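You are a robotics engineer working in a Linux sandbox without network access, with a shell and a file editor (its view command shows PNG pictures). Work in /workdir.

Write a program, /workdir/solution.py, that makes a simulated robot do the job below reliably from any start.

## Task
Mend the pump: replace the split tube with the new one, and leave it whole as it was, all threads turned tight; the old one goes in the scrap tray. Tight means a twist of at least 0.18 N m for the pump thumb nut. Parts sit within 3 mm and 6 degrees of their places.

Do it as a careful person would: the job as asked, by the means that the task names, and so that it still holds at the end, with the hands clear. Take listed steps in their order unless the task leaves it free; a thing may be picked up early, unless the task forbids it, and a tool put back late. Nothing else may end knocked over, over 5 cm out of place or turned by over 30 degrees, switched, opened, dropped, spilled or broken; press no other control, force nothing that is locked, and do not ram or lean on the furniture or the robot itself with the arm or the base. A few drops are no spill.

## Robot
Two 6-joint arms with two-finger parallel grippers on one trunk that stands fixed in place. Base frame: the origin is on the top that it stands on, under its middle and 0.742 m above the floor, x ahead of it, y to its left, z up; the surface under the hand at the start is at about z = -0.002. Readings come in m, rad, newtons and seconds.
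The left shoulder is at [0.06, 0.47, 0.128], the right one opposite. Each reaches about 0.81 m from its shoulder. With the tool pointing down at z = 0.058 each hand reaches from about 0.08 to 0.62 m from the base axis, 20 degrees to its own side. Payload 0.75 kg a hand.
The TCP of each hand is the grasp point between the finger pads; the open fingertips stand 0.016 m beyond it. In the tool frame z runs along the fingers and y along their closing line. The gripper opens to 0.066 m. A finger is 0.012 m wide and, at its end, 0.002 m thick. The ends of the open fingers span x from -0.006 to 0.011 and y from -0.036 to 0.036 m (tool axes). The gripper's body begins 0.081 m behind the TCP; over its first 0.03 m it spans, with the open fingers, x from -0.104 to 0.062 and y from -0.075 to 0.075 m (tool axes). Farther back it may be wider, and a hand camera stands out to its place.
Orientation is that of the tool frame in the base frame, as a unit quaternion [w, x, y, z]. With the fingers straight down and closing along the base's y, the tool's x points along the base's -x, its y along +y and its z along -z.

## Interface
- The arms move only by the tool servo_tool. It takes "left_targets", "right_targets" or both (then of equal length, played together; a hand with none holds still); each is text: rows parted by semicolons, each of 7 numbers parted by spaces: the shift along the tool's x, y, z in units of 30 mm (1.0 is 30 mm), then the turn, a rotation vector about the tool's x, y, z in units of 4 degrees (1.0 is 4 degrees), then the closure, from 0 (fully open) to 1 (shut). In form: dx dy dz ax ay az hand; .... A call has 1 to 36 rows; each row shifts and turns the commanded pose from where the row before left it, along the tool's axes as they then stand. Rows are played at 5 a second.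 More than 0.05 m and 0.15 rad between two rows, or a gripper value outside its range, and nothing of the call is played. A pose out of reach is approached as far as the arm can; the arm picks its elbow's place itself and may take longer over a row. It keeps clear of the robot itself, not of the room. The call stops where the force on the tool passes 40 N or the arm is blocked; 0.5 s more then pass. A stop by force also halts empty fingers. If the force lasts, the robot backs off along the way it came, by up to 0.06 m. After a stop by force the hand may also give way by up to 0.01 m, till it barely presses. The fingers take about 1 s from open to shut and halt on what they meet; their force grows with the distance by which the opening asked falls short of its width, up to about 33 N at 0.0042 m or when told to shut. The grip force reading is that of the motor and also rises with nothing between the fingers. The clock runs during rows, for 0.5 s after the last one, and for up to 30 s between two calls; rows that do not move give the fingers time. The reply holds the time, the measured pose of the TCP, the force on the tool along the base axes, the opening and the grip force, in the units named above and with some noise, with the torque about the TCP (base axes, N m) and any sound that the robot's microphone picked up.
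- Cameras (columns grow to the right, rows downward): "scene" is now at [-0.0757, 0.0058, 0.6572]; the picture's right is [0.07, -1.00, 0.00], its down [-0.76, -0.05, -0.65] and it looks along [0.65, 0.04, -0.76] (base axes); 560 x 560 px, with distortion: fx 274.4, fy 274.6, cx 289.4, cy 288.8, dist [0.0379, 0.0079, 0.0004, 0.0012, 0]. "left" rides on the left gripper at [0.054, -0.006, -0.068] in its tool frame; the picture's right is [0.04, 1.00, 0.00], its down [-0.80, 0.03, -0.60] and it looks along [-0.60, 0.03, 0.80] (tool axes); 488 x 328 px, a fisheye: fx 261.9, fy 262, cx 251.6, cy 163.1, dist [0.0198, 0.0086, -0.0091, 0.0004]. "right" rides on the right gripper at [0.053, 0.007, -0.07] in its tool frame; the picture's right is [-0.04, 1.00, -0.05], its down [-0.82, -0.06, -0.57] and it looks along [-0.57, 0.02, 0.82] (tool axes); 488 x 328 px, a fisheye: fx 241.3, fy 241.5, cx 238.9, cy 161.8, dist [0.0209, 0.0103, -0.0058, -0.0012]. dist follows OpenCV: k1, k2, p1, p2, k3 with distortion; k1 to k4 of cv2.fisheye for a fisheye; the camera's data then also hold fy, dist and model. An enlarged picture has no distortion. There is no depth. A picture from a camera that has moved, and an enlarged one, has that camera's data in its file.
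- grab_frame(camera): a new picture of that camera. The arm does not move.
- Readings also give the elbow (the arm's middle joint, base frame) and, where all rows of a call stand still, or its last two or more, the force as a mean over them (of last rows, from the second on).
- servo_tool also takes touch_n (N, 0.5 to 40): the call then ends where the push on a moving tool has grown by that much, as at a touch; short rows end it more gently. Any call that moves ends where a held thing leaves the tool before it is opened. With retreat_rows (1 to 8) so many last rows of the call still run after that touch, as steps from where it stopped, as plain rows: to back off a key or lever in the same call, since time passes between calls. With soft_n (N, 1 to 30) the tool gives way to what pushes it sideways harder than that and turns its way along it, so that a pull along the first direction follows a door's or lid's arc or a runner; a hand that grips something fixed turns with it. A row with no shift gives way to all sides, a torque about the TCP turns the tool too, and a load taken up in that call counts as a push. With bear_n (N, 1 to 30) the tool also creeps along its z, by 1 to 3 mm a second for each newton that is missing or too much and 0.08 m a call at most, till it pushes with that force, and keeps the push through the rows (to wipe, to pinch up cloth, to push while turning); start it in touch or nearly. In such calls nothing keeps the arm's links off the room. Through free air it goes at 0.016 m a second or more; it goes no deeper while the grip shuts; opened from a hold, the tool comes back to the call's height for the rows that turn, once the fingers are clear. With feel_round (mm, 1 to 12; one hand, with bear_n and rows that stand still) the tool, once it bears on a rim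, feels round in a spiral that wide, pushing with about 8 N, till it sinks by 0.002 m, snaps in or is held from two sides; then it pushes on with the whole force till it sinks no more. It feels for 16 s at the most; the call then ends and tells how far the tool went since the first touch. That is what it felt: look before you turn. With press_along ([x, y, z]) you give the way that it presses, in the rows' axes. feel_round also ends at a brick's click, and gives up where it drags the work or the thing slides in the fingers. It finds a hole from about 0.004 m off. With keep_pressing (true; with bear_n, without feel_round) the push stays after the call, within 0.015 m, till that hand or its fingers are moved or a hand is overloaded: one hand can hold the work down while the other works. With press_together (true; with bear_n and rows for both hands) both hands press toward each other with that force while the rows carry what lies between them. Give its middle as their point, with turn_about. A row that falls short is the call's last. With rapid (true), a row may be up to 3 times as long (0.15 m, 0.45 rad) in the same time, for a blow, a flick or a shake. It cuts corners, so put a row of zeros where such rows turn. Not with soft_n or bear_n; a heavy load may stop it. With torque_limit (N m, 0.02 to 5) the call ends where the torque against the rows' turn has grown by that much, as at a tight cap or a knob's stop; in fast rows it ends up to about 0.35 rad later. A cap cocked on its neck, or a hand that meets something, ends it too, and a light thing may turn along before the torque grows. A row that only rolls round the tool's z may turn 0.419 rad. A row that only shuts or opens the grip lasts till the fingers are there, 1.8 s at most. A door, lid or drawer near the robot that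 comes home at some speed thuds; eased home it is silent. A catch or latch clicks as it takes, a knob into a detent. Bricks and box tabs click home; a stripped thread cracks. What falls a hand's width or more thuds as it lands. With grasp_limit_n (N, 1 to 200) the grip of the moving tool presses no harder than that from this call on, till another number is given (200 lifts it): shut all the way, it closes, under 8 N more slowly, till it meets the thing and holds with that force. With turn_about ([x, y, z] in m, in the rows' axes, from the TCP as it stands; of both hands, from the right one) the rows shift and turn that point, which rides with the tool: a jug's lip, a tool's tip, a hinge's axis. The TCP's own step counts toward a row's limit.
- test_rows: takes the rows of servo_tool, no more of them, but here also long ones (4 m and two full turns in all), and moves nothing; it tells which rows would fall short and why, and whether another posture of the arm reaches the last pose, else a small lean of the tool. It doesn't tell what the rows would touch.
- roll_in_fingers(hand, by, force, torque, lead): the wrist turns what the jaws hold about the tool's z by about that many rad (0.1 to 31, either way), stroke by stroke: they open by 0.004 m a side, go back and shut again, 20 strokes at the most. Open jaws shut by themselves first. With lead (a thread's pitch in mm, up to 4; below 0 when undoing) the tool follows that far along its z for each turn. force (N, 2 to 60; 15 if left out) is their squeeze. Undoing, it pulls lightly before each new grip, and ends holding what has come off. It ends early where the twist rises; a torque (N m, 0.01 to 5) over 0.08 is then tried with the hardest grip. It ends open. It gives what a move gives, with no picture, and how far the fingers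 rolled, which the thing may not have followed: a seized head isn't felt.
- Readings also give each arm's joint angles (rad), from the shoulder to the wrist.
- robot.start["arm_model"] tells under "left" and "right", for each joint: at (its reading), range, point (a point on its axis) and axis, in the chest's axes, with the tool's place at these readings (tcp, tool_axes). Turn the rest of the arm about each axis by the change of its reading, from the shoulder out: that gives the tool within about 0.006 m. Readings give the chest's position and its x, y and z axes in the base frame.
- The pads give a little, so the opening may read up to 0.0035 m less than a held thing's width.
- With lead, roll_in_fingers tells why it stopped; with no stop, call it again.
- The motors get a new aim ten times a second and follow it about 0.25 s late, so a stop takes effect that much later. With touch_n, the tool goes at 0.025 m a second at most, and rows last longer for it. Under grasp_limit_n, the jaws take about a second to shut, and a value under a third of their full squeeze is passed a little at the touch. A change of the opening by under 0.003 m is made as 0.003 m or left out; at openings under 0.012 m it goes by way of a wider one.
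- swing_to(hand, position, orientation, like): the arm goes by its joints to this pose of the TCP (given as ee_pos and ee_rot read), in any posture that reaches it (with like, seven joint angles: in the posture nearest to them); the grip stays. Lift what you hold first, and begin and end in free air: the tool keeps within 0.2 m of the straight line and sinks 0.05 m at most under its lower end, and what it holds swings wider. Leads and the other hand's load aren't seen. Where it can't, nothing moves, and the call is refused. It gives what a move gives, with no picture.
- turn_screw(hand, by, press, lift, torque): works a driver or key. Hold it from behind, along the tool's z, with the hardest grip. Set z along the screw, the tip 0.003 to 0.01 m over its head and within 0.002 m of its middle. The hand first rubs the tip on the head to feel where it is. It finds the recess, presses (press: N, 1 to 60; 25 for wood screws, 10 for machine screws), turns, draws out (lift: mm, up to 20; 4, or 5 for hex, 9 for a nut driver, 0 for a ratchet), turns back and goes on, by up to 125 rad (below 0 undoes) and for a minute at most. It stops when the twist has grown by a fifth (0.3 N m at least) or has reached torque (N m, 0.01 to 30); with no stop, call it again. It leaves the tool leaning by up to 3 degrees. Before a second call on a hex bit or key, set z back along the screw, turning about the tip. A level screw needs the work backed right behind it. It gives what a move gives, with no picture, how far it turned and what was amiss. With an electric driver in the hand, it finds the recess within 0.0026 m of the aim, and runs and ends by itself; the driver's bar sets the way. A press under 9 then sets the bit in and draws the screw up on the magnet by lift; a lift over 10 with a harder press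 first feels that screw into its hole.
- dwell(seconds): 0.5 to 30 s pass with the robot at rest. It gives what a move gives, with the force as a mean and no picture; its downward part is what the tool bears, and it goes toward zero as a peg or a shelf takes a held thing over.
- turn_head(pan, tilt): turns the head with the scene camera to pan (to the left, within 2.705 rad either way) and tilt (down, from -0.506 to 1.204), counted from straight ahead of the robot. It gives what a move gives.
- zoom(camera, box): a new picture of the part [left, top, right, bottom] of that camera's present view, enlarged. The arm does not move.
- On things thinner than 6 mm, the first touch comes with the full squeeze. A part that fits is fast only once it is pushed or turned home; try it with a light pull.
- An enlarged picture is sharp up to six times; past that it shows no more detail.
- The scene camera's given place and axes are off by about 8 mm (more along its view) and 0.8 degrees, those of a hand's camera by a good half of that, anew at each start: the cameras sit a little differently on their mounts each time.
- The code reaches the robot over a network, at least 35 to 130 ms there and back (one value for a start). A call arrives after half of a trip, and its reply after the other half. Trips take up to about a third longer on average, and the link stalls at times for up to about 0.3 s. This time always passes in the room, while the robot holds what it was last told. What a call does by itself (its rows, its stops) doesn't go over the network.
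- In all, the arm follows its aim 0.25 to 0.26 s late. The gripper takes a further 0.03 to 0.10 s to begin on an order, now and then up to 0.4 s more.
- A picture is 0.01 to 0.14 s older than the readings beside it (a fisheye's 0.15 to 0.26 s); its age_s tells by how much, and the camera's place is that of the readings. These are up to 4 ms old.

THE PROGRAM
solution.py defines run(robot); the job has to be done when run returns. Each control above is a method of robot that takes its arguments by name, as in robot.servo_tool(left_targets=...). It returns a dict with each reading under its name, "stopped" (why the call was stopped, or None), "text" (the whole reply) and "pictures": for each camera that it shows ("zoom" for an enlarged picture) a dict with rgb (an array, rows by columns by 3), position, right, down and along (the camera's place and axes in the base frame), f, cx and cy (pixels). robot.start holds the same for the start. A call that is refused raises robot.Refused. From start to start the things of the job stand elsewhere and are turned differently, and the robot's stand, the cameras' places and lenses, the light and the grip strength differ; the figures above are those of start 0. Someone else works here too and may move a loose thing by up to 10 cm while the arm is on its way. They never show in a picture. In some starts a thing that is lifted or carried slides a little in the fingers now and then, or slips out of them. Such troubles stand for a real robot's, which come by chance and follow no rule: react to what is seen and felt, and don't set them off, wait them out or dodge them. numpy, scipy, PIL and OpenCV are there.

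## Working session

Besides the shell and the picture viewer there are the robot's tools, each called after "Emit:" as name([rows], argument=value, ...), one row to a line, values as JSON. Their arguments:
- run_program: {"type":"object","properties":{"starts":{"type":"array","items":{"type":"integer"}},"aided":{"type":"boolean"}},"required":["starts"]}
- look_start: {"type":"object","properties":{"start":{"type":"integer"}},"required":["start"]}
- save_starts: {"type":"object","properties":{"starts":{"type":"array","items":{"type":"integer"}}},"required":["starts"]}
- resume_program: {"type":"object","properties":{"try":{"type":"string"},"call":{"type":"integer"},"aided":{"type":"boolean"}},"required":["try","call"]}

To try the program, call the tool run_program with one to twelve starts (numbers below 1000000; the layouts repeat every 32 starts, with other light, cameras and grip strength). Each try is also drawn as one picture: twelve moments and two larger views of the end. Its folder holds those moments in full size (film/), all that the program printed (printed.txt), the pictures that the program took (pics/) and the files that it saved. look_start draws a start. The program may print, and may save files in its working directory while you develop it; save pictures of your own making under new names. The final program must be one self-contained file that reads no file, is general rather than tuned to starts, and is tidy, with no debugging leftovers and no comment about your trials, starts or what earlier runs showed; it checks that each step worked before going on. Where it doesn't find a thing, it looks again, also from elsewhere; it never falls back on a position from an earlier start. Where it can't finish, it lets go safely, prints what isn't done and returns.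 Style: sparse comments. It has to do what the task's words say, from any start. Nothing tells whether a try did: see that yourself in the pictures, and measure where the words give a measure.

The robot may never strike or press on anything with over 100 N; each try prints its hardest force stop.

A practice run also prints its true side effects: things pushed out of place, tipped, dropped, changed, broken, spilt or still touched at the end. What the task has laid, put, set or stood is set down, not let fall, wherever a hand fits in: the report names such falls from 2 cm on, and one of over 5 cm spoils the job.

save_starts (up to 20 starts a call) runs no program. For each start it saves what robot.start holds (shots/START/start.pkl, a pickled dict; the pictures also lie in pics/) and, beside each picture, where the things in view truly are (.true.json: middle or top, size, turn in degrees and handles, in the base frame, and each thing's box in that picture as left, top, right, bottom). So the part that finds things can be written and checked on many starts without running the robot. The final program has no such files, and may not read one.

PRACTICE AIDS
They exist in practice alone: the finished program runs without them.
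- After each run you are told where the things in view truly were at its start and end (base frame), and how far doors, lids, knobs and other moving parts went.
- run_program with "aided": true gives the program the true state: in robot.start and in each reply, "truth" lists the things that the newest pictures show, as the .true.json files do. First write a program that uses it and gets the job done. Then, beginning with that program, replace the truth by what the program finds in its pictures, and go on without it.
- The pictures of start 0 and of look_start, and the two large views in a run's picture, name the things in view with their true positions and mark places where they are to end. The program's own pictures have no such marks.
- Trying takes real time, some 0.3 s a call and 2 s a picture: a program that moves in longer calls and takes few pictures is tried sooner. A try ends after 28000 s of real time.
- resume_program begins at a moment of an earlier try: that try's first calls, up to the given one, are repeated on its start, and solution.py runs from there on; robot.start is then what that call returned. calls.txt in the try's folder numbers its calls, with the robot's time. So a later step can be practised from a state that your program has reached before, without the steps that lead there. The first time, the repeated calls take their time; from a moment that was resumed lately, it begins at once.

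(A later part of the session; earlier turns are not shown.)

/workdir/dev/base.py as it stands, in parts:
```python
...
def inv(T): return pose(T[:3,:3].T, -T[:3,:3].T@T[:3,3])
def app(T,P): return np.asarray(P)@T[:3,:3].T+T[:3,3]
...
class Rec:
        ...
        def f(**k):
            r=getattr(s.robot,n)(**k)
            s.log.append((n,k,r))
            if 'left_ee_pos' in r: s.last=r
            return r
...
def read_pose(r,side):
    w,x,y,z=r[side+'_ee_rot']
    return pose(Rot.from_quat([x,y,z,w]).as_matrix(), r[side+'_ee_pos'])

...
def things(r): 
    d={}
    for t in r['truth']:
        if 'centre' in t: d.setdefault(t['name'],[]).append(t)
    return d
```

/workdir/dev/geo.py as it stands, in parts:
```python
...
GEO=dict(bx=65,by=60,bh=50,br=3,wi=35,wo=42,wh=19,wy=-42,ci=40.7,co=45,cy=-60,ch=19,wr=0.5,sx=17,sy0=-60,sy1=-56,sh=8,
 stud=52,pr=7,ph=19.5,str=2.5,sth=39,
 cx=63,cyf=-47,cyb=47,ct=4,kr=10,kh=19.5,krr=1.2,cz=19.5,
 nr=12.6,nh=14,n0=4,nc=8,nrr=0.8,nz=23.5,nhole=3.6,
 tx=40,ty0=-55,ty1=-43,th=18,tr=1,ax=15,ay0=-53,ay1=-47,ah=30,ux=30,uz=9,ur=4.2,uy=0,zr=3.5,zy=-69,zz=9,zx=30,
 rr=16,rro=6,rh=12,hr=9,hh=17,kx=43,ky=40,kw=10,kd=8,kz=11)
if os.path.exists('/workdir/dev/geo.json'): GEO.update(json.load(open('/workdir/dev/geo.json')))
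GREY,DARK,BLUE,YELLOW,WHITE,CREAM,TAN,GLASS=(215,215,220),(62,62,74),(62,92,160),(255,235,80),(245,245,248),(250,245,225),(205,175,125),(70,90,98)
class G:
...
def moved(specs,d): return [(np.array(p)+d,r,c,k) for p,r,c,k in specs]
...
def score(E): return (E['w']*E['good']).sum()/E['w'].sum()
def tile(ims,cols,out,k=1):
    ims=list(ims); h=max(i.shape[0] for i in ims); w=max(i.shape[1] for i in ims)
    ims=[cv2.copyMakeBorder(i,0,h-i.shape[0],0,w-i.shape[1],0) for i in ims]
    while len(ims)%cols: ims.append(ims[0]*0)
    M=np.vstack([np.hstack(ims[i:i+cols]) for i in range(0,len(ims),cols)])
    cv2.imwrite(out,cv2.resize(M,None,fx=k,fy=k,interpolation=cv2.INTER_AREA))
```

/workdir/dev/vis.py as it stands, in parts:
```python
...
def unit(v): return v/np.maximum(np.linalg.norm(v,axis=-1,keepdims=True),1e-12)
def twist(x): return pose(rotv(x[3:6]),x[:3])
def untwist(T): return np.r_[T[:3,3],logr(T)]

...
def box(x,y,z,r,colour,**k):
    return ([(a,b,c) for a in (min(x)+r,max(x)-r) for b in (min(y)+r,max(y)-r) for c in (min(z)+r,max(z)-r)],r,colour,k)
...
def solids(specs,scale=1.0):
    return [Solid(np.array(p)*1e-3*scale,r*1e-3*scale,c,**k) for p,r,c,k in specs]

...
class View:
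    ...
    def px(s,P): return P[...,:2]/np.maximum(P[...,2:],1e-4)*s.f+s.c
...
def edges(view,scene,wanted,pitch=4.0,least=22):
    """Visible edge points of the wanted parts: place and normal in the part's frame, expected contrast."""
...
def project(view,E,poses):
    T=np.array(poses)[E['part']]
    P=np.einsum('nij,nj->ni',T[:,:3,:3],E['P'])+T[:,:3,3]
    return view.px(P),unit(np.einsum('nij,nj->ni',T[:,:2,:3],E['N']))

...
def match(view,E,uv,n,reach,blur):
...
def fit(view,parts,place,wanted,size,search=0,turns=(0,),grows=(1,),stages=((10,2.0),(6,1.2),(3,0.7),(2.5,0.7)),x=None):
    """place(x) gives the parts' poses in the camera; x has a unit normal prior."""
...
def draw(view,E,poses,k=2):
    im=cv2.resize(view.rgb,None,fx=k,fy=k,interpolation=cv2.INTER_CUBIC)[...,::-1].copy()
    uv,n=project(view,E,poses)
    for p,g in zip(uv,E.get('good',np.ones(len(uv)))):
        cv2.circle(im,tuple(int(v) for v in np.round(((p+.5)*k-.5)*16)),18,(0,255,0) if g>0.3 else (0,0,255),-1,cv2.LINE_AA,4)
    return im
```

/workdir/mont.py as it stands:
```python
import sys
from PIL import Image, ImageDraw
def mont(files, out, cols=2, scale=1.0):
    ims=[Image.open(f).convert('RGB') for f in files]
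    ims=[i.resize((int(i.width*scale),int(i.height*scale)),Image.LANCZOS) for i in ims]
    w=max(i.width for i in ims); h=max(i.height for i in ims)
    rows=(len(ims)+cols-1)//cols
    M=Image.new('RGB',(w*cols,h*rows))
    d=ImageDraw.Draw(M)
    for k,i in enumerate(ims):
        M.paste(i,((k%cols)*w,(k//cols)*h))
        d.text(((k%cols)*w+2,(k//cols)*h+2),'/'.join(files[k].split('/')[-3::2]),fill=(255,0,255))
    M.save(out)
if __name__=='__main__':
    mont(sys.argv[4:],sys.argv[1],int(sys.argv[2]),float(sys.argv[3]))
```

Emit:
run_program(starts=[0,2,5,6,8,15], aided=true)

```text
start 0: the program ran to its end; ended at 83 s after 55 calls; force stops 0; side effects: none; picture: runs/006_start0/film.png
truly, at the start (base frame, m): pump rotor middle [0.316, 0.021, 0.068], turned -77.0 degrees; new tube middle [0.318, 0.197, 0.024], turned -75.0 degrees; pump cover middle [0.312, 0.02, 0.088], turned -77.0 degrees; pump thumb nut middle [0.3, 0.071, 0.09], turned -77.0 degrees; pump thumb nut middle [0.324, -0.03, 0.091], turned 3.0 degrees; split tube middle [0.296, 0.017, 0.075], turned -77.0 degrees; scrap tray top [0.396, -0.193, 0.013], turned 95.0 degrees; detergent pump middle [0.312, 0.021, 0.053], turned -77.0 degrees; scrap tray middle [0.396, -0.193, 0.021], turned 95.0 degrees; detergent pump board middle [0.33, 0.025, 0.009], turned -77.0 degrees; detergent pump leaflet middle [0.597, 0.032, 0.13], turned -77.0 degrees
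truly, at the end (base frame, m): pump rotor middle [0.316, 0.022, 0.068], turned -78.0 degrees; new tube middle [0.318, 0.197, 0.024], turned -75.0 degrees; pump cover middle [0.311, 0.02, 0.088], turned -77.0 degrees; pump thumb nut middle [0.3, 0.071, 0.09], turned -77.0 degrees; pump thumb nut middle [0.323, -0.03, 0.092], turned 102.0 degrees; split tube middle [0.295, 0.017, 0.075], turned -77.0 degrees; scrap tray top [0.396, -0.193, 0.013], turned 95.0 degrees; scrap tray middle [0.396, -0.193, 0.021], turned 95.0 degrees; detergent pump middle [0.311, 0.02, 0.053], turned -77.0 degrees; detergent pump board middle [0.33, 0.025, 0.009], turned -77.0 degrees

start 2: the program ran to its end; ended at 79 s after 55 calls; force stops 0; side effects: none; picture: runs/006_start2/film.png
truly, at the start (base frame, m): pump rotor middle [0.235, -0.031, 0.07], turned -81.0 degrees; new tube middle [0.227, 0.175, 0.024], turned 52.0 degrees; pump cover middle [0.23, -0.031, 0.09], turned -81.0 degrees; pump thumb nut middle [0.223, 0.022, 0.092], turned -81.0 degrees; pump thumb nut middle [0.239, -0.084, 0.093], turned 107.0 degrees; split tube middle [0.214, -0.034, 0.077], turned -81.0 degrees; scrap tray top [0.288, -0.286, 0.013], turned 108.0 degrees; detergent pump leaflet middle [0.507, 0.002, 0.13], turned -84.0 degrees; detergent pump middle [0.231, -0.031, 0.055], turned -81.0 degrees; detergent pump board middle [0.25, -0.028, 0.009], turned -81.0 degrees; scrap tray middle [0.288, -0.286, 0.021], turned 108.0 degrees
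truly, at the end (base frame, m): pump rotor middle [0.235, -0.031, 0.07], turned -81.0 degrees; new tube middle [0.227, 0.175, 0.024], turned 52.0 degrees; pump cover middle [0.23, -0.031, 0.09], turned -81.0 degrees; pump thumb nut middle [0.223, 0.022, 0.092], turned -81.0 degrees; pump thumb nut middle [0.239, -0.084, 0.093], turned 107.0 degrees; split tube middle [0.214, -0.034, 0.077], turned -81.0 degrees; scrap tray top [0.288, -0.286, 0.013], turned 108.0 degrees; scrap tray middle [0.288, -0.286, 0.021], turned 108.0 degrees; detergent pump middle [0.231, -0.031, 0.055], turned -81.0 degrees; detergent pump board middle [0.25, -0.028, 0.009], turned -81.0 degrees; detergent pump leaflet middle [0.507, 0.002, 0.13], turned -84.0 degrees

start 5: the program ran to its end; ended at 78 s after 55 calls; force stops 0; side effects: none; picture: runs/006_start5/film.png
truly, at the start (base frame, m): pump rotor middle [0.329, -0.031, 0.064], turned -81.0 degrees; new tube middle [0.28, 0.175, 0.019], turned 22.0 degrees; pump cover middle [0.325, -0.032, 0.084], turned -81.0 degrees; pump thumb nut middle [0.316, 0.02, 0.086], turned 43.0 degrees; pump thumb nut middle [0.334, -0.083, 0.087], turned 62.0 degrees; split tube middle [0.308, -0.034, 0.071], turned -81.0 degrees; scrap tray top [0.378, -0.26, 0.008], turned -163.0 degrees; detergent pump middle [0.325, -0.031, 0.049], turned -81.0 degrees; detergent pump board middle [0.343, -0.028, 0.004], turned -81.0 degrees; scrap tray middle [0.378, -0.26, 0.017], turned -163.0 degrees; detergent pump leaflet middle [0.59, 0.075, 0.126], turned -80.0 degrees
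truly, at the end (base frame, m): pump rotor middle [0.308, 0.003, 0.064], turned -80.0 degrees; new tube middle [0.258, 0.208, 0.019], turned 22.0 degrees; pump cover middle [0.303, 0.002, 0.084], turned -80.0 degrees; pump thumb nut middle [0.295, 0.054, 0.087], turned 74.0 degrees; pump thumb nut middle [0.313, -0.049, 0.087], turned 63.0 degrees; split tube middle [0.287, -0.001, 0.071], turned -80.0 degrees; scrap tray top [0.36, -0.227, 0.008], turned -163.0 degrees; scrap tray middle [0.36, -0.227, 0.017], turned -163.0 degrees; detergent pump middle [0.304, 0.002, 0.049], turned -80.0 degrees; detergent pump board middle [0.323, 0.005, 0.004], turned -80.0 degrees; detergent pump leaflet middle [0.59, 0.075, 0.126], turned -80.0 degrees

start 6: the program ran to its end; ended at 85 s after 55 calls; force stops 0; side effects: none; picture: runs/006_start6/film.png
truly, at the start (base frame, m): pump rotor middle [0.222, -0.003, 0.07], turned -85.0 degrees; new tube middle [0.201, 0.223, 0.025], turned -61.0 degrees; pump cover middle [0.217, -0.003, 0.09], turned -85.0 degrees; pump thumb nut middle [0.213, 0.049, 0.092], turned -85.0 degrees; pump thumb nut middle [0.222, -0.056, 0.092], turned -85.0 degrees; split tube middle [0.201, -0.005, 0.077], turned -85.0 degrees; scrap tray top [0.248, -0.248, 0.013], turned 95.0 degrees; detergent pump leaflet middle [0.512, -0.057, 0.131], turned -86.0 degrees; detergent pump middle [0.218, -0.003, 0.055], turned -85.0 degrees; scrap tray middle [0.248, -0.248, 0.022], turned 95.0 degrees; detergent pump board middle [0.237, -0.002, 0.009], turned -85.0 degrees
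truly, at the end (base frame, m): pump rotor middle [0.222, -0.003, 0.07], turned -85.0 degrees; new tube middle [0.201, 0.223, 0.025], turned -61.0 degrees; pump cover middle [0.217, -0.003, 0.09], turned -85.0 degrees; pump thumb nut middle [0.213, 0.049, 0.092], turned -85.0 degrees; pump thumb nut middle [0.222, -0.056, 0.092], turned -85.0 degrees; split tube middle [0.201, -0.005, 0.077], turned -85.0 degrees; scrap tray top [0.248, -0.248, 0.013], turned 95.0 degrees; scrap tray middle [0.248, -0.248, 0.022], turned 95.0 degrees; detergent pump middle [0.218, -0.003, 0.055], turned -85.0 degrees; detergent pump board middle [0.237, -0.002, 0.009], turned -85.0 degrees; detergent pump leaflet middle [0.512, -0.057, 0.131], turned -86.0 degrees

start 8: the program ran to its end; ended at 80 s after 55 calls; force stops 0; side effects: none; picture: runs/006_start8/film.png
truly, at the start (base frame, m): pump rotor middle [0.252, -0.014, 0.071], turned -76.0 degrees; new tube middle [0.215, 0.101, 0.024], turned 115.0 degrees; pump cover middle [0.248, -0.016, 0.092], turned -76.0 degrees; pump thumb nut middle [0.235, 0.038, 0.095], turned 78.0 degrees; pump thumb nut middle [0.261, -0.069, 0.096], turned 140.0 degrees; split tube middle [0.231, -0.02, 0.078], turned -76.0 degrees; scrap tray top [0.32, -0.274, 0.012], turned 99.0 degrees; detergent pump middle [0.248, -0.015, 0.055], turned -76.0 degrees; scrap tray middle [0.32, -0.274, 0.021], turned 99.0 degrees; detergent pump board middle [0.267, -0.011, 0.008], turned -76.0 degrees; detergent pump leaflet middle [0.54, -0.026, 0.129], turned -76.0 degrees
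truly, at the end (base frame, m): pump rotor middle [0.252, -0.014, 0.071], turned -76.0 degrees; new tube middle [0.215, 0.101, 0.024], turned 115.0 degrees; pump cover middle [0.248, -0.016, 0.092], turned -76.0 degrees; pump thumb nut middle [0.235, 0.038, 0.095], turned 78.0 degrees; pump thumb nut middle [0.261, -0.069, 0.096], turned 140.0 degrees; split tube middle [0.231, -0.02, 0.078], turned -76.0 degrees; scrap tray top [0.32, -0.274, 0.012], turned 99.0 degrees; scrap tray middle [0.32, -0.274, 0.021], turned 99.0 degrees; detergent pump middle [0.248, -0.015, 0.055], turned -76.0 degrees; detergent pump board middle [0.267, -0.011, 0.008], turned -76.0 degrees; detergent pump leaflet middle [0.54, -0.026, 0.129], turned -76.0 degrees

start 15: the program ran to its end; ended at 82 s after 55 calls; force stops 0; side effects: none; picture: runs/006_start15/film.png
truly, at the start (base frame, m): pump rotor middle [0.212, -0.032, 0.072], turned -78.0 degrees; new tube middle [0.234, 0.188, 0.026], turned -140.0 degrees; pump cover middle [0.208, -0.033, 0.093], turned -78.0 degrees; pump thumb nut middle [0.197, 0.02, 0.095], turned 73.0 degrees; pump thumb nut middle [0.219, -0.085, 0.095], turned -78.0 degrees; split tube middle [0.191, -0.036, 0.079], turned -78.0 degrees; scrap tray top [0.281, -0.282, 0.015], turned 113.0 degrees; detergent pump leaflet middle [0.491, -0.056, 0.132], turned -81.0 degrees; detergent pump middle [0.208, -0.033, 0.057], turned -78.0 degrees; scrap tray middle [0.281, -0.282, 0.023], turned 113.0 degrees; detergent pump board middle [0.227, -0.029, 0.011], turned -78.0 degrees
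truly, at the end (base frame, m): pump rotor middle [0.212, -0.032, 0.072], turned -78.0 degrees; new tube middle [0.234, 0.188, 0.026], turned -140.0 degrees; pump cover middle [0.208, -0.033, 0.093], turned -78.0 degrees; pump thumb nut middle [0.197, 0.02, 0.095], turned 73.0 degrees; pump thumb nut middle [0.219, -0.085, 0.095], turned -78.0 degrees; split tube middle [0.191, -0.036, 0.079], turned -78.0 degrees; scrap tray top [0.281, -0.282, 0.015], turned 113.0 degrees; scrap tray middle [0.281, -0.282, 0.023], turned 113.0 degrees; detergent pump middle [0.208, -0.033, 0.057], turned -78.0 degrees; detergent pump board middle [0.227, -0.029, 0.011], turned -78.0 degrees; detergent pump leaflet middle [0.491, -0.056, 0.132], turned -81.0 degrees
```

```bash
cd /workdir/dev; cat > a3.py <<'EOF'
from geo import *
np.set_printoptions(precision=3,suppress=True,linewidth=170)
for s in (5,0):
    log=pickle.load(open(f'../runs/006_start{s}/log.pkl','rb'))
    last=None
    for i,(n,k,r) in enumerate(log):
        if n=='note' and 'cmd' in k:
            r=log[i-1][2]; sd=k['side']; last=(sd,k['cmd'][:3,3],r[sd+'_ee_pos'],r[sd+'_wrist_force'])
        if n=='zoom' and last:
            th=things(r)
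            if 'detergent pump' in th and (s==5 or last[0]=='right'): print(*last,th['detergent pump'][0]['centre'],[t['yaw'] for t in th.get('pump thumb nut',[])])
EOF
python3 a3.py; cd ..; F=($(ls runs/006_start5/pics/*zoom.png)); python3 mont.py /tmp/a.png 5 0.7 ${F[@]:15:10}
```

```text
left [0.25 0.36 0.25] [0.2503, 0.3582, 0.2496] [5.6, -3.5, 4.2] [0.325, -0.031, 0.049] [43.0, 62.0]
left [0.25 0.36 0.25] [0.2503, 0.3582, 0.2496] [5.6, -3.5, 4.2] [0.325, -0.031, 0.049] [43.0, 62.0]
left [0.13 0.2  0.2 ] [0.1311, 0.2033, 0.1982] [-1.5, 6.7, -3.7] [0.325, -0.031, 0.049] [43.0, 62.0]
left [0.13 0.2  0.2 ] [0.131, 0.2032, 0.1982] [0.5, -0.3, 0.6] [0.325, -0.031, 0.049] [43.0, 62.0]
left [0.13 0.2  0.2 ] [0.1309, 0.2032, 0.1981] [0.1, -0.6, -0.6] [0.325, -0.031, 0.049] [43.0, 62.0]
left [0.325 0.019 0.169] [0.324, 0.019, 0.1701] [-9.5, 13.9, -5.2] [0.325, -0.031, 0.049] [43.0, 62.0]
left [ 0.365 -0.001  0.169] [0.3568, 0.0015, 0.1706] [-3.8, 6.2, -1.6] [0.325, -0.031, 0.049] [43.0, 62.0]
left [0.355 0.019 0.129] [0.3493, 0.0216, 0.1201] [9.7, -16.3, 2.2] [0.325, -0.031, 0.049] [43.0, 62.0]
left [ 0.375 -0.001  0.219] [0.3589, 0.0104, 0.1859] [-3.4, 5.7, 0.6] [0.325, -0.031, 0.049] [43.0, 62.0]
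left [0.355 0.019 0.129] [0.3453, 0.0288, 0.0953] [8.7, -12.9, 5.8] [0.325, -0.031, 0.049] [43.0, 62.0]
left [ 0.325 -0.011  0.129] [0.3128, 0.0074, 0.0969] [-5.8, 10.7, -1.3] [0.325, -0.031, 0.049] [44.0, 63.0]
left [0.295 0.009 0.129] [0.3007, 0.0311, 0.0957] [11.2, -13.2, 2.8] [0.325, -0.032, 0.049] [38.0, 63.0]
left [0.299 0.191 0.139] [0.3037, 0.2126, 0.103] [-4.4, 7.4, -0.4] [0.304, 0.002, 0.049] [74.0, 63.0]
left [0.299 0.159 0.139] [0.3025, 0.1795, 0.1064] [-3.5, 5.2, -0.3] [0.304, 0.002, 0.049] [74.0, 63.0]
left [0.268 0.153 0.139] [0.2733, 0.175, 0.1039] [4.9, -5.9, -0.1] [0.304, 0.002, 0.049] [74.0, 63.0]
right [ 0.13 -0.2   0.2 ] [0.1297, -0.2014, 0.1996] [-2.4, -7.6, -2.5] [0.304, 0.002, 0.049] [74.0, 63.0]
right [ 0.13 -0.2   0.2 ] [0.1302, -0.2015, 0.1997] [0.1, -4.1, -2.5] [0.304, 0.002, 0.049] [74.0, 63.0]
right [ 0.13 -0.2   0.2 ] [0.1301, -0.2015, 0.1997] [-1.7, -6.5, -2.6] [0.304, 0.002, 0.049] [74.0, 63.0]
right [ 0.325 -0.081  0.169] [0.3229, -0.0817, 0.1669] [-6.5, -8.9, -3.6] [0.304, 0.002, 0.049] [74.0, 63.0]
right [ 0.365 -0.061  0.169] [0.3618, -0.0608, 0.1681] [-8.2, -12.3, -4.5] [0.304, 0.002, 0.049] [74.0, 63.0]
right [ 0.355 -0.081  0.129] [0.3532, -0.078, 0.1206] [7.7, 12.1, 0.8] [0.304, 0.002, 0.049] [74.0, 63.0]
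right [ 0.375 -0.061  0.219] [0.3725, -0.0604, 0.2191] [-11.7, -13.3, -7.6] [0.304, 0.002, 0.049] [74.0, 63.0]
right [ 0.355 -0.081  0.129] [0.356, -0.0818, 0.1193] [2.1, 2.8, -2.6] [0.304, 0.002, 0.049] [74.0, 63.0]
right [ 0.325 -0.051  0.129] [0.3263, -0.0539, 0.129] [-3.4, -5.9, 0.9] [0.304, 0.002, 0.049] [74.0, 63.0]
right [ 0.295 -0.071  0.129] [0.299, -0.0705, 0.121] [6.9, 11.4, 0.9] [0.304, 0.002, 0.049] [74.0, 63.0]
right [ 0.13 -0.2   0.2 ] [0.1312, -0.202, 0.1997] [-1.1, -6.7, -3.4] [0.312, 0.021, 0.053] [-77.0, 3.0]
right [ 0.13 -0.2   0.2 ] [0.1314, -0.2009, 0.1995] [-0.1, -2.7, -1.7] [0.312, 0.021, 0.053] [-77.0, 3.0]
right [ 0.13 -0.2   0.2 ] [0.1308, -0.2015, 0.1997] [-1.8, -5.6, -3.4] [0.312, 0.021, 0.053] [-77.0, 3.0]
right [ 0.312 -0.029  0.173] [0.3109, -0.0303, 0.1741] [-6.9, -11.6, -4.3] [0.312, 0.021, 0.053] [-77.0, 3.0]
right [ 0.352 -0.009  0.173] [0.3487, -0.0077, 0.1749] [-10.1, -15.1, -6.2] [0.312, 0.021, 0.053] [-77.0, 3.0]
right [ 0.342 -0.029  0.133] [0.3402, -0.0267, 0.1249] [9.4, 15.8, 2.0] [0.312, 0.021, 0.053] [-77.0, 3.0]
right [ 0.362 -0.009  0.223] [0.3534, -0.0154, 0.1954] [-5.7, -7.2, -1.8] [0.312, 0.021, 0.053] [-77.0, 3.0]
right [ 0.342 -0.029  0.133] [0.3388, -0.0359, 0.0986] [9.0, 12.8, 0.8] [0.312, 0.021, 0.053] [-77.0, 3.0]
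right [0.312 0.001 0.133] [0.3118, -0.009, 0.1084] [-2.4, -7.5, -1.2] [0.312, 0.021, 0.053] [-77.0, 14.0]
right [ 0.282 -0.019  0.133] [0.2786, -0.0239, 0.1032] [5.8, 10.9, -0.2] [0.311, 0.02, 0.053] [-77.0, 102.0]
```

View /tmp/a.png

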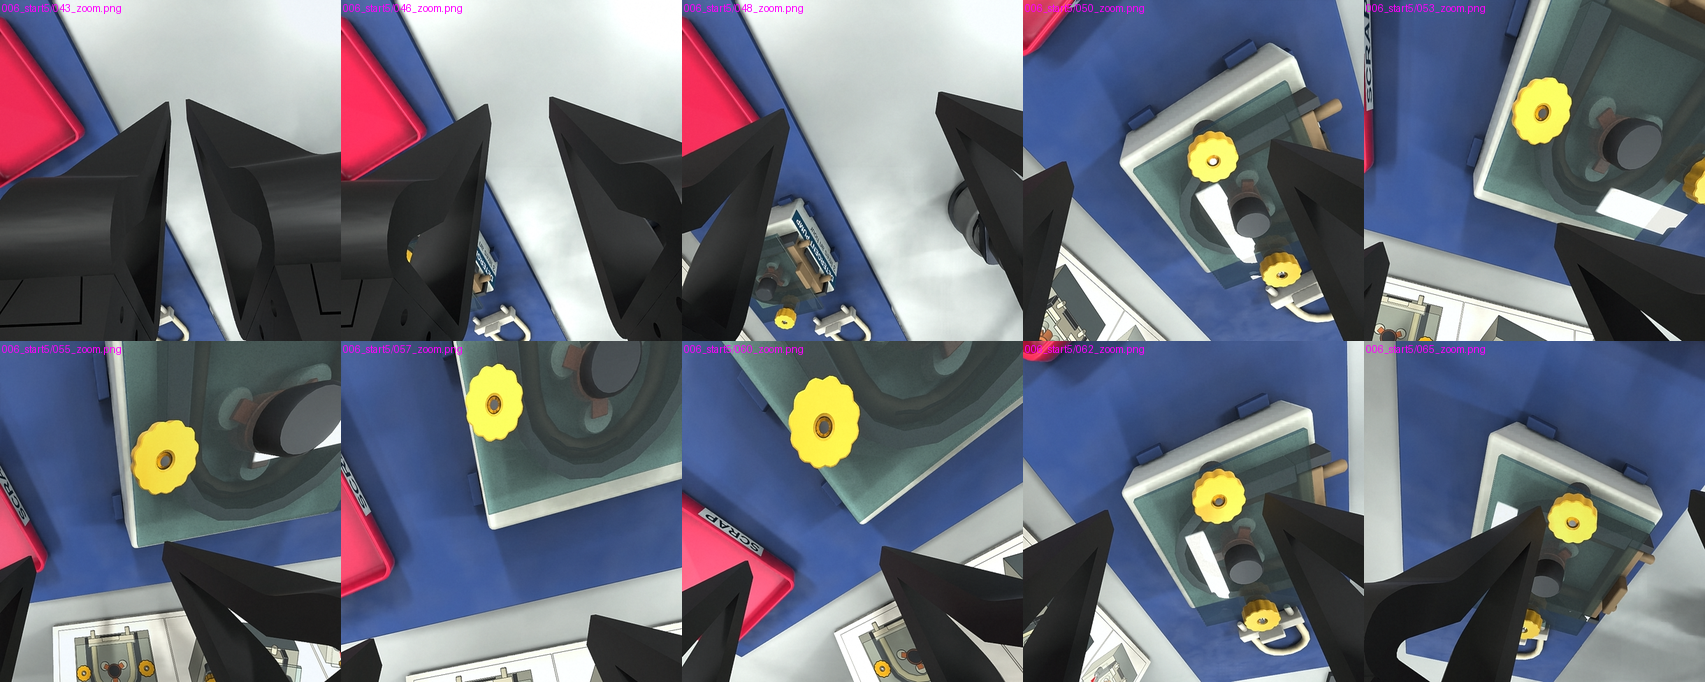

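```bash
cd /workdir/dev; python3 - <<'EOF'
from geo import *
log=pickle.load(open(f'../runs/006_start5/log.pkl','rb'))
base=set(log[1][2].keys())
for n,k,r in log:
    if n=='servo_tool' and set(r)-base: print({x:r[x] for x in set(r)-base})
EOF
cat >> geo.py <<'EOF'
for k,v in dict(fxa=-5,fxb=5,fy0=0,fy1=1.5,fia=-11,fib=11,fiy=2.5,foa=-11,fob=11,foy=22).items(): GEO.setdefault(k,v)
def finger(g,m):
    P=[(x,y,16) for x in (g.fxa,g.fxb) for y in (g.fy0,g.fy1)]+[(g.fia,g.fiy,-24),(g.fib,g.fiy,-24),(g.fia,g.foy,-24),(g.fib,g.foy,-24)]
    return [(np.array(P)*[1,m,1],0,(45,45,48),dict(name='finger'))]
def fingers(g,gap):
    S=[]
    for m in (-1,1):
        S+=moved(finger(g,m)+[box((-12,19),(m*5,m*36),(-60,-22),0,(45,45,48),weight=0)],[0,m*gap*500,0])
    return S
EOF
cat > a4.py <<'EOF'
from geo import *
np.set_printoptions(precision=1,suppress=True,linewidth=170)
g=G(GEO); data=[]; ims=[]
for st in (0,2,5,6,8,15):
    log=pickle.load(open(f'../runs/006_start{st}/log.pkl','rb')); last=log[0][2]
    for i,(n,k,r) in enumerate(log):
        if n=='note' and 'kind' in k: kind=k['kind']
        if 'left_ee_pos' in r: last=r
        if n=='zoom' and kind=='fingers':
            sd=k['camera']; p=r['pictures']['zoom']; v=View(p); gap=last[sd+'_finger_gap']
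            M=inv(read_pose(last,sd))@v.told; sig=np.r_[[.003]*3,[.006]*3]
            place=lambda x:[inv(M@twist(x*sig))]
            x,H,E=fit(v,[solids(fingers(g,gap))],place,[0],6,search=40,stages=((16,3.),(10,2.0),(6,1.2),(4,0.7)))
            print(st,sd,gap,'%.2f'%score(E),x*sig*np.r_[[1e3]*3,[57.3]*3],M[:3,3]*1e3)
            ims.append(draw(v,E,place(x))); data.append(dict(p=p,kind='fingers',T=place(x)[0],M=M,gap=gap,s=1,id=(st,sd)))
pickle.dump(data,open('dfing.pkl','wb'))
tile([ims[i] for i in (0,1,2,15,16,17)],3,'/tmp/a.png',0.55)
EOF
python3 a4.py | head -12
```

```text
{"left joints allow a turn about the tool's z of": [3.491, -2.443]}
{"left joints allow a turn about the tool's z of": [2.967, -2.967]}
{"left joints allow a turn about the tool's z of": [2.967, -2.967], 'left_mean force': [-1.37, 7.37, -3.57], 'right_mean force': [4.06, 4.63, 3.94]}
{"left joints allow a turn about the tool's z of": [2.967, -2.967], 'left_mean force': [-0.01, -0.7, -0.41], 'right_mean force': [3.55, 4.58, 3.9]}
{"left joints allow a turn about the tool's z of": [2.967, -2.967], 'left_mean force': [-0.08, -0.85, -0.33], 'right_mean force': [3.85, 4.46, 3.93]}
{"left joints allow a turn about the tool's z of": [2.793, -3.142], 'left_mean force': [-7.95, 13.58, -4.74], 'right_mean force': [4.16, 4.56, 3.73]}
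{"left joints allow a turn about the tool's z of": [3.316, -2.618], 'left hand out of reach, approached as far as the arm can': 'row 6 (row 6: the arm is stretched; short by 0.008 m and 0.105 rad)'}
{"left joints allow a turn about the tool's z of": [3.84, -2.094], 'left_mean force': [9.68, -16.05, 1.76], 'right_mean force': [3.55, 4.56, 4.0]}
{"left joints allow a turn about the tool's z of": [3.84, -2.094], 'left hand out of reach, approached as far as the arm can': 'row 3 (row 3: the arm is stretched; short by 0.012 m and 0.0 rad)'}
{"left joints allow a turn about the tool's z of": [4.363, -1.571], 'left_mean force': [7.36, -12.43, 4.58], 'right_mean force': [3.82, 4.6, 3.82]}
{"left joints allow a turn about the tool's z of": [2.618, -3.491], 'left_mean force': [-4.13, 8.96, -1.12], 'right_mean force': [3.69, 4.37, 3.54]}
{"left joints allow a turn about the tool's z of": [1.745, -4.189], 'left_mean force': [11.32, -12.81, 3.09], 'right_mean force': [3.93, 4.71, 4.1]}
{"left joints allow a turn about the tool's z of": [3.491, -2.443]}
{"left joints allow a turn about the tool's z of": [4.363, -1.571], 'left_mean force': [-4.71, 6.01, -1.45], 'right_mean force': [3.46, 4.59, 3.77]}
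{"left joints allow a turn about the tool's z of": [3.142, -2.967], 'left_mean force': [-5.32, 6.83, -1.57], 'right_mean force': [3.88, 4.19, 3.79]}
{"left joints allow a turn about the tool's z of": [1.745, -4.189], 'left_mean force': [5.69, -6.63, -0.06], 'right_mean force': [3.75, 4.47, 3.78]}
{"left joints allow a turn about the tool's z of": [3.491, -2.443]}
{'left_mean force': [4.81, -4.36, 1.65], 'right_mean force': [-1.66, -7.44, -3.44]}
{'left_mean force': [4.57, -4.21, 1.56], 'right_mean force': [-0.62, -4.81, -2.19]}
{'left_mean force': [4.84, -4.45, 1.57], 'right_mean force': [-1.52, -5.59, -2.74]}
{'left_mean force': [4.95, -4.18, 1.63], 'right_mean force': [-6.48, -8.88, -2.74]}
{'left_mean force': [4.81, -4.01, 1.71], 'right_mean force': [-8.79, -11.47, -4.58]}
{'left_mean force': [4.79, -4.0, 1.74], 'right_mean force': [7.94, 11.98, 0.74]}
{'left_mean force': [4.59, -4.07, 1.72], 'right_mean force': [-10.39, -12.2, -6.15]}
{'left_mean force': [4.49, -4.17, 1.65], 'right_mean force': [7.93, 9.64, 0.36]}
{'left_mean force': [5.03, -4.11, 1.44], 'right_mean force': [-3.8, -5.92, -0.97]}
{'left_mean force': [4.69, -4.45, 1.67], 'right_mean force': [7.19, 10.39, 0.55]}
0 left 0.0067 0.77 [-0.1  2.   0.3  0.  -0.1 -0. ] [ 54.3  -5.2 -67.6]
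0 left 0.0267 0.78 [-0.1  3.  -5.1 -0.  -0.  -0. ] [ 54.2  -5.4 -67.2]
0 left 0.0658 0.50 [-0.   3.  -3.2  0.2  0.   0. ] [ 54.1  -5.4 -67.2]
0 right 0.0067 0.64 [ 3.5  0.4  0.8 -0.1  0.3  0.1] [ 53.7   8.7 -71.5]
0 right 0.0267 0.65 [ 3.8  0.7  1.5  0.1  0.1 -0. ] [ 53.5   8.7 -71.2]
0 right 0.0658 0.56 [4.1 0.7 2.3 0.1 0.  0.2] [ 53.7   8.9 -71.5]
2 left 0.0065 0.77 [ 4.   1.6 -0.5 -0.   0.2  0.2] [ 52.1  -0.5 -67. ]
2 left 0.0266 0.72 [ 3.6  1.3  3.8  0.1  0.2 -0. ] [ 52.1  -0.6 -67. ]
2 left 0.0655 0.40 [3.9 2.3 1.4 0.  0.1 0. ] [ 52.1  -0.6 -67. ]
2 right 0.0076 0.74 [ 1.6  4.7  0.5 -0.1  0.2  0.3] [ 53.2   5.4 -68.2]
2 right 0.0266 0.65 [ 1.6  5.1  0.5 -0.   0.2  0. ] [ 53.2   5.6 -68.4]
2 right 0.0655 0.30 [ 1.3  5.2  0.4 -0.   0.   0.1] [ 52.9   5.7 -68.1]
```

View /tmp/a.png

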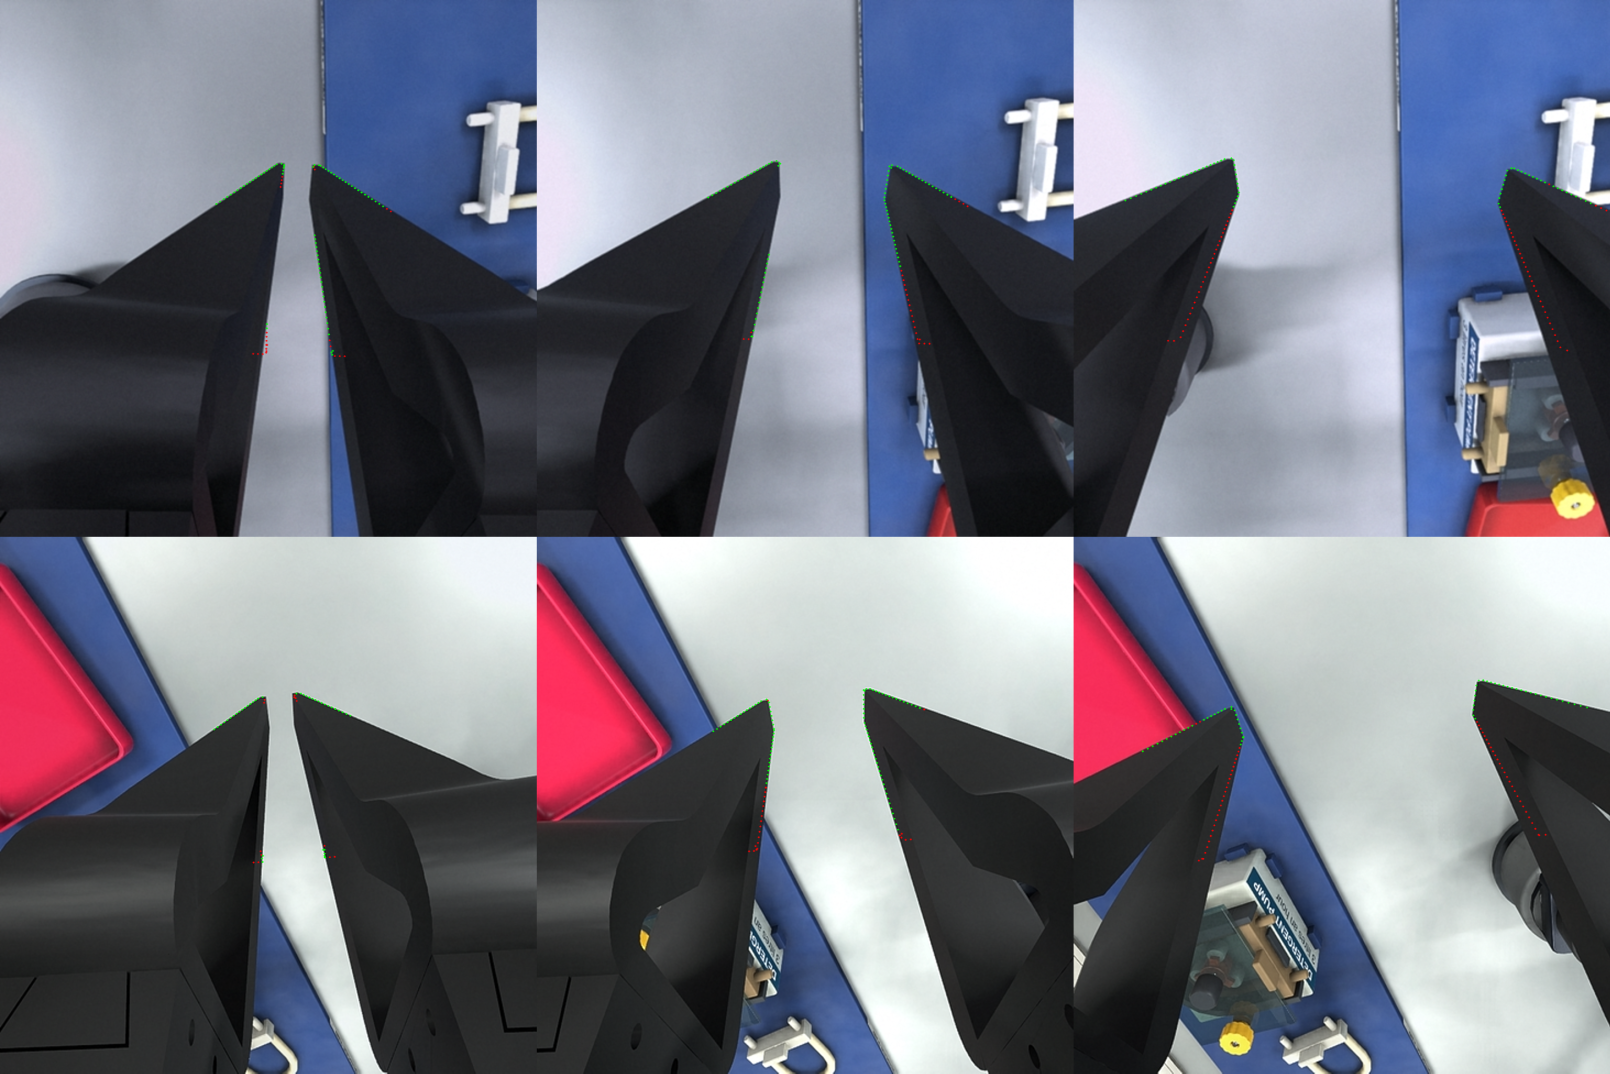

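```bash
cd /workdir/dev; cat >> geo.py <<'EOF'
def finger(g,m):
    P=np.array([(x,y,16) for x in (g.fxa,g.fxb) for y in (g.fy0,g.fy1)]+[(x,y,-24) for x in (g.fia,g.fib) for y in (g.fiy,g.foy)],float)
    P[4:6]+=(P[4:6]-P[:2])*0.6
    return [(P*[1,m,1],0,(45,45,48),dict(name='finger'))]
def fingers(g,gap):
    S=[]
    for m in (-1,1):
        S+=moved(finger(g,m)+[box((-17,21),(m*6,m*40),(-75,-22),0,(45,45,48),weight=0)],[0,m*gap*500,0])
    return S
EOF
cat > bundle.py <<'EOF'
from geo import *
import geo
np.set_printoptions(precision=2,suppress=True,linewidth=170)
def spec(d,g):
    if d['kind']=='fingers': return fingers(g,d['gap'])
    return getattr(geo,d['kind'])(g)
def bundle(data,names,stages,spec=spec,prior=2.0,save=True):
    g0=dict(GEO)
    for d in data: d['v']=View(d['p'])
    groups={}
    for d in data: groups.setdefault(d['id'],[]).append(d)
    for ds in groups.values():
        for d in ds: d['T']=ds[0]['T']
    for reach,blur in stages:
        m=len(names); A=np.eye(m)/prior**2; b=np.array([g0[n]-GEO[n] for n in names])/prior**2; keep=[]; sc=[]
        cache={}
        for gid,ds in groups.items():
            H=np.zeros((6+m,6+m)); r=np.zeros(6+m)
            for d in ds:
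                key=(d['kind'],d['s'],d.get('gap'),d.get('key'))
                if key not in cache:
                    sp=spec(d,G(GEO)); cache[key]=(sp,solids(sp,d['s']),[spec(d,G({**GEO,n:GEO[n]+0.01})) for n in names])
                sp,S,pert=cache[key]; v=d['v']; T=d['T']
                E=edges(v,[(S,T)]+d.get('extra',[]),[0]); uv,n=project(v,E,[T])
                off,seen=match(v,E,uv,n,reach,blur); v.cache={}
                J=[((project(v,E,[twist(e*1e-5)@T])[0]-uv)*n).sum(1)/1e-5 for e in np.eye(6)]
                si=E['tag'][:,0].astype(int); ei=E['tag'][:,1].astype(int); t=E['tag'][:,2:3]
                for sp2 in pert:
                    dP=np.zeros_like(E['P'])
                    for j in np.unique(si):
                        dv=(np.array(sp2[j][0])-np.array(sp[j][0]))*1e-3*d['s']; dr=(sp2[j][1]-sp[j][1])*1e-3*d['s']
                        if not dv.any() and not dr: continue
                        k=si==j; e=S[j].ends[ei[k]]
                        dP[k]=dv[e[:,0]]*(1-t[k])+dv[e[:,1]]*t[k]
                        if dr: dP[k]+=dr*unit(E['P'][k]-(S[j].v[e[:,0]]*(1-t[k])+S[j].v[e[:,1]]*t[k]))
                    J.append(((v.px(app(T,E['P']+dP))-uv)*n).sum(1)/0.01)
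                J=np.array(J).T; w=E['w']*seen/(1+(off/(0.5*reach))**2)**2*0.2
                H+=J.T@(w[:,None]*J); r+=J.T@(w*off)
                E['good']=seen*(np.abs(off)<1.2); d['E']=E; sc.append(score(E))
            if 'M' in ds[0]:
                W=np.diag(1/np.r_[[.003]*3,[.005]*3]**2); H[:6,:6]+=W; r[:6]-=W@untwist(ds[0]['T']@ds[0]['M'])
            else: H[:6,:6]+=np.eye(6)*100
            K=np.linalg.inv(H[:6,:6]); A+=H[6:,6:]-H[6:,:6]@K@H[:6,6:]; b+=r[6:]-H[6:,:6]@K@r[:6]; keep.append((ds,K,H,r))
        dg=np.linalg.solve(A,b)
        for n,x in zip(names,dg): GEO[n]=round(GEO[n]+float(x),3)
        for ds,K,H,r in keep:
            T=twist(K@(r[:6]-H[:6,6:]@dg))@ds[0]['T']
            for d in ds: d['T']=T
        print(reach,'score %.3f'%np.mean(sc),'step %.2f'%np.abs(dg).max(),end='; ')
    sd=np.sqrt(np.diag(np.linalg.inv(A)))
    print('\n'+' '.join('%s=%.2f(%.2f)'%(n,GEO[n],s) for n,s in zip(names,sd)))
    if save: json.dump(GEO,open('/workdir/dev/geo.json','w'))
    return sc
EOF
cat > a5.py <<'EOF'
from bundle import *
data=pickle.load(open('dfing.pkl','rb'))
GEO.update(fia=-14,fib=14)
bundle(data,'fxa fxb fy0 fy1 fia fib fiy foy'.split(),[(14,2.)]*3+[(8,1.2)]*4+[(4,.7)]*5+[(2.5,.7)]*3)
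X=np.array([untwist(inv(d['M'])@inv(d['T']))*np.r_[[1e3]*3,[57.3]*3] for d in data[::3]]); print(X,X.mean(0),X.std(0))
tile([draw(d['v'],d['E'],[d['T']]) for d in (data[0],data[16],data[17])],3,'/tmp/a.png',0.55)
EOF
python3 a5.py
```

```text
14 score 0.247 step 3.93; 14 score 0.597 step 0.91; 14 score 0.737 step 0.42; 8 score 0.833 step 0.36; 8 score 0.863 step 0.18; 8 score 0.886 step 0.14; 8 score 0.895 step 0.15; 4 score 0.915 step 0.10; 4 score 0.921 step 0.07; 4 score 0.920 step 0.06; 4 score 0.921 step 0.05; 4 score 0.921 step 0.03; 2.5 score 0.924 step 0.05; 2.5 score 0.924 step 0.02; 2.5 score 0.923 step 0.02; 
fxa=-2.38(0.66) fxb=7.63(0.66) fy0=-0.06(0.03) fy1=1.52(0.14) fia=-16.76(0.66) fib=15.42(0.67) fiy=3.97(0.02) foy=19.81(0.38)
[[-0.74  0.6  -4.13  0.16  0.31  0.2 ]
 [ 3.6  -1.86  1.2   0.02  0.11  0.02]
 [ 2.85 -1.87  5.83 -0.1   0.67  0.29]
 [ 2.2   2.29  3.14  0.11 -0.18  0.15]
 [-0.13  1.27  6.99 -0.02 -0.06  0.02]
 [-2.84  1.55 -6.77 -0.08  0.15  0.12]
 [-1.78 -1.85 -8.07 -0.1   0.08 -0.13]
 [-4.34  1.73  6.94 -0.17 -0.04  0.17]
 [-2.37  0.57  2.31 -0.18  0.27  0.23]
 [ 0.48  2.82 -0.62 -0.04 -0.11 -0.12]
 [ 1.41  0.14  1.97 -0.04  0.38 -0.06]
 [ 0.75  1.88 -2.88  0.06 -0.02 -0.4 ]] [-0.07  0.61  0.49 -0.03  0.13  0.04] [2.32 1.59 4.88 0.1  0.23 0.19]
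```

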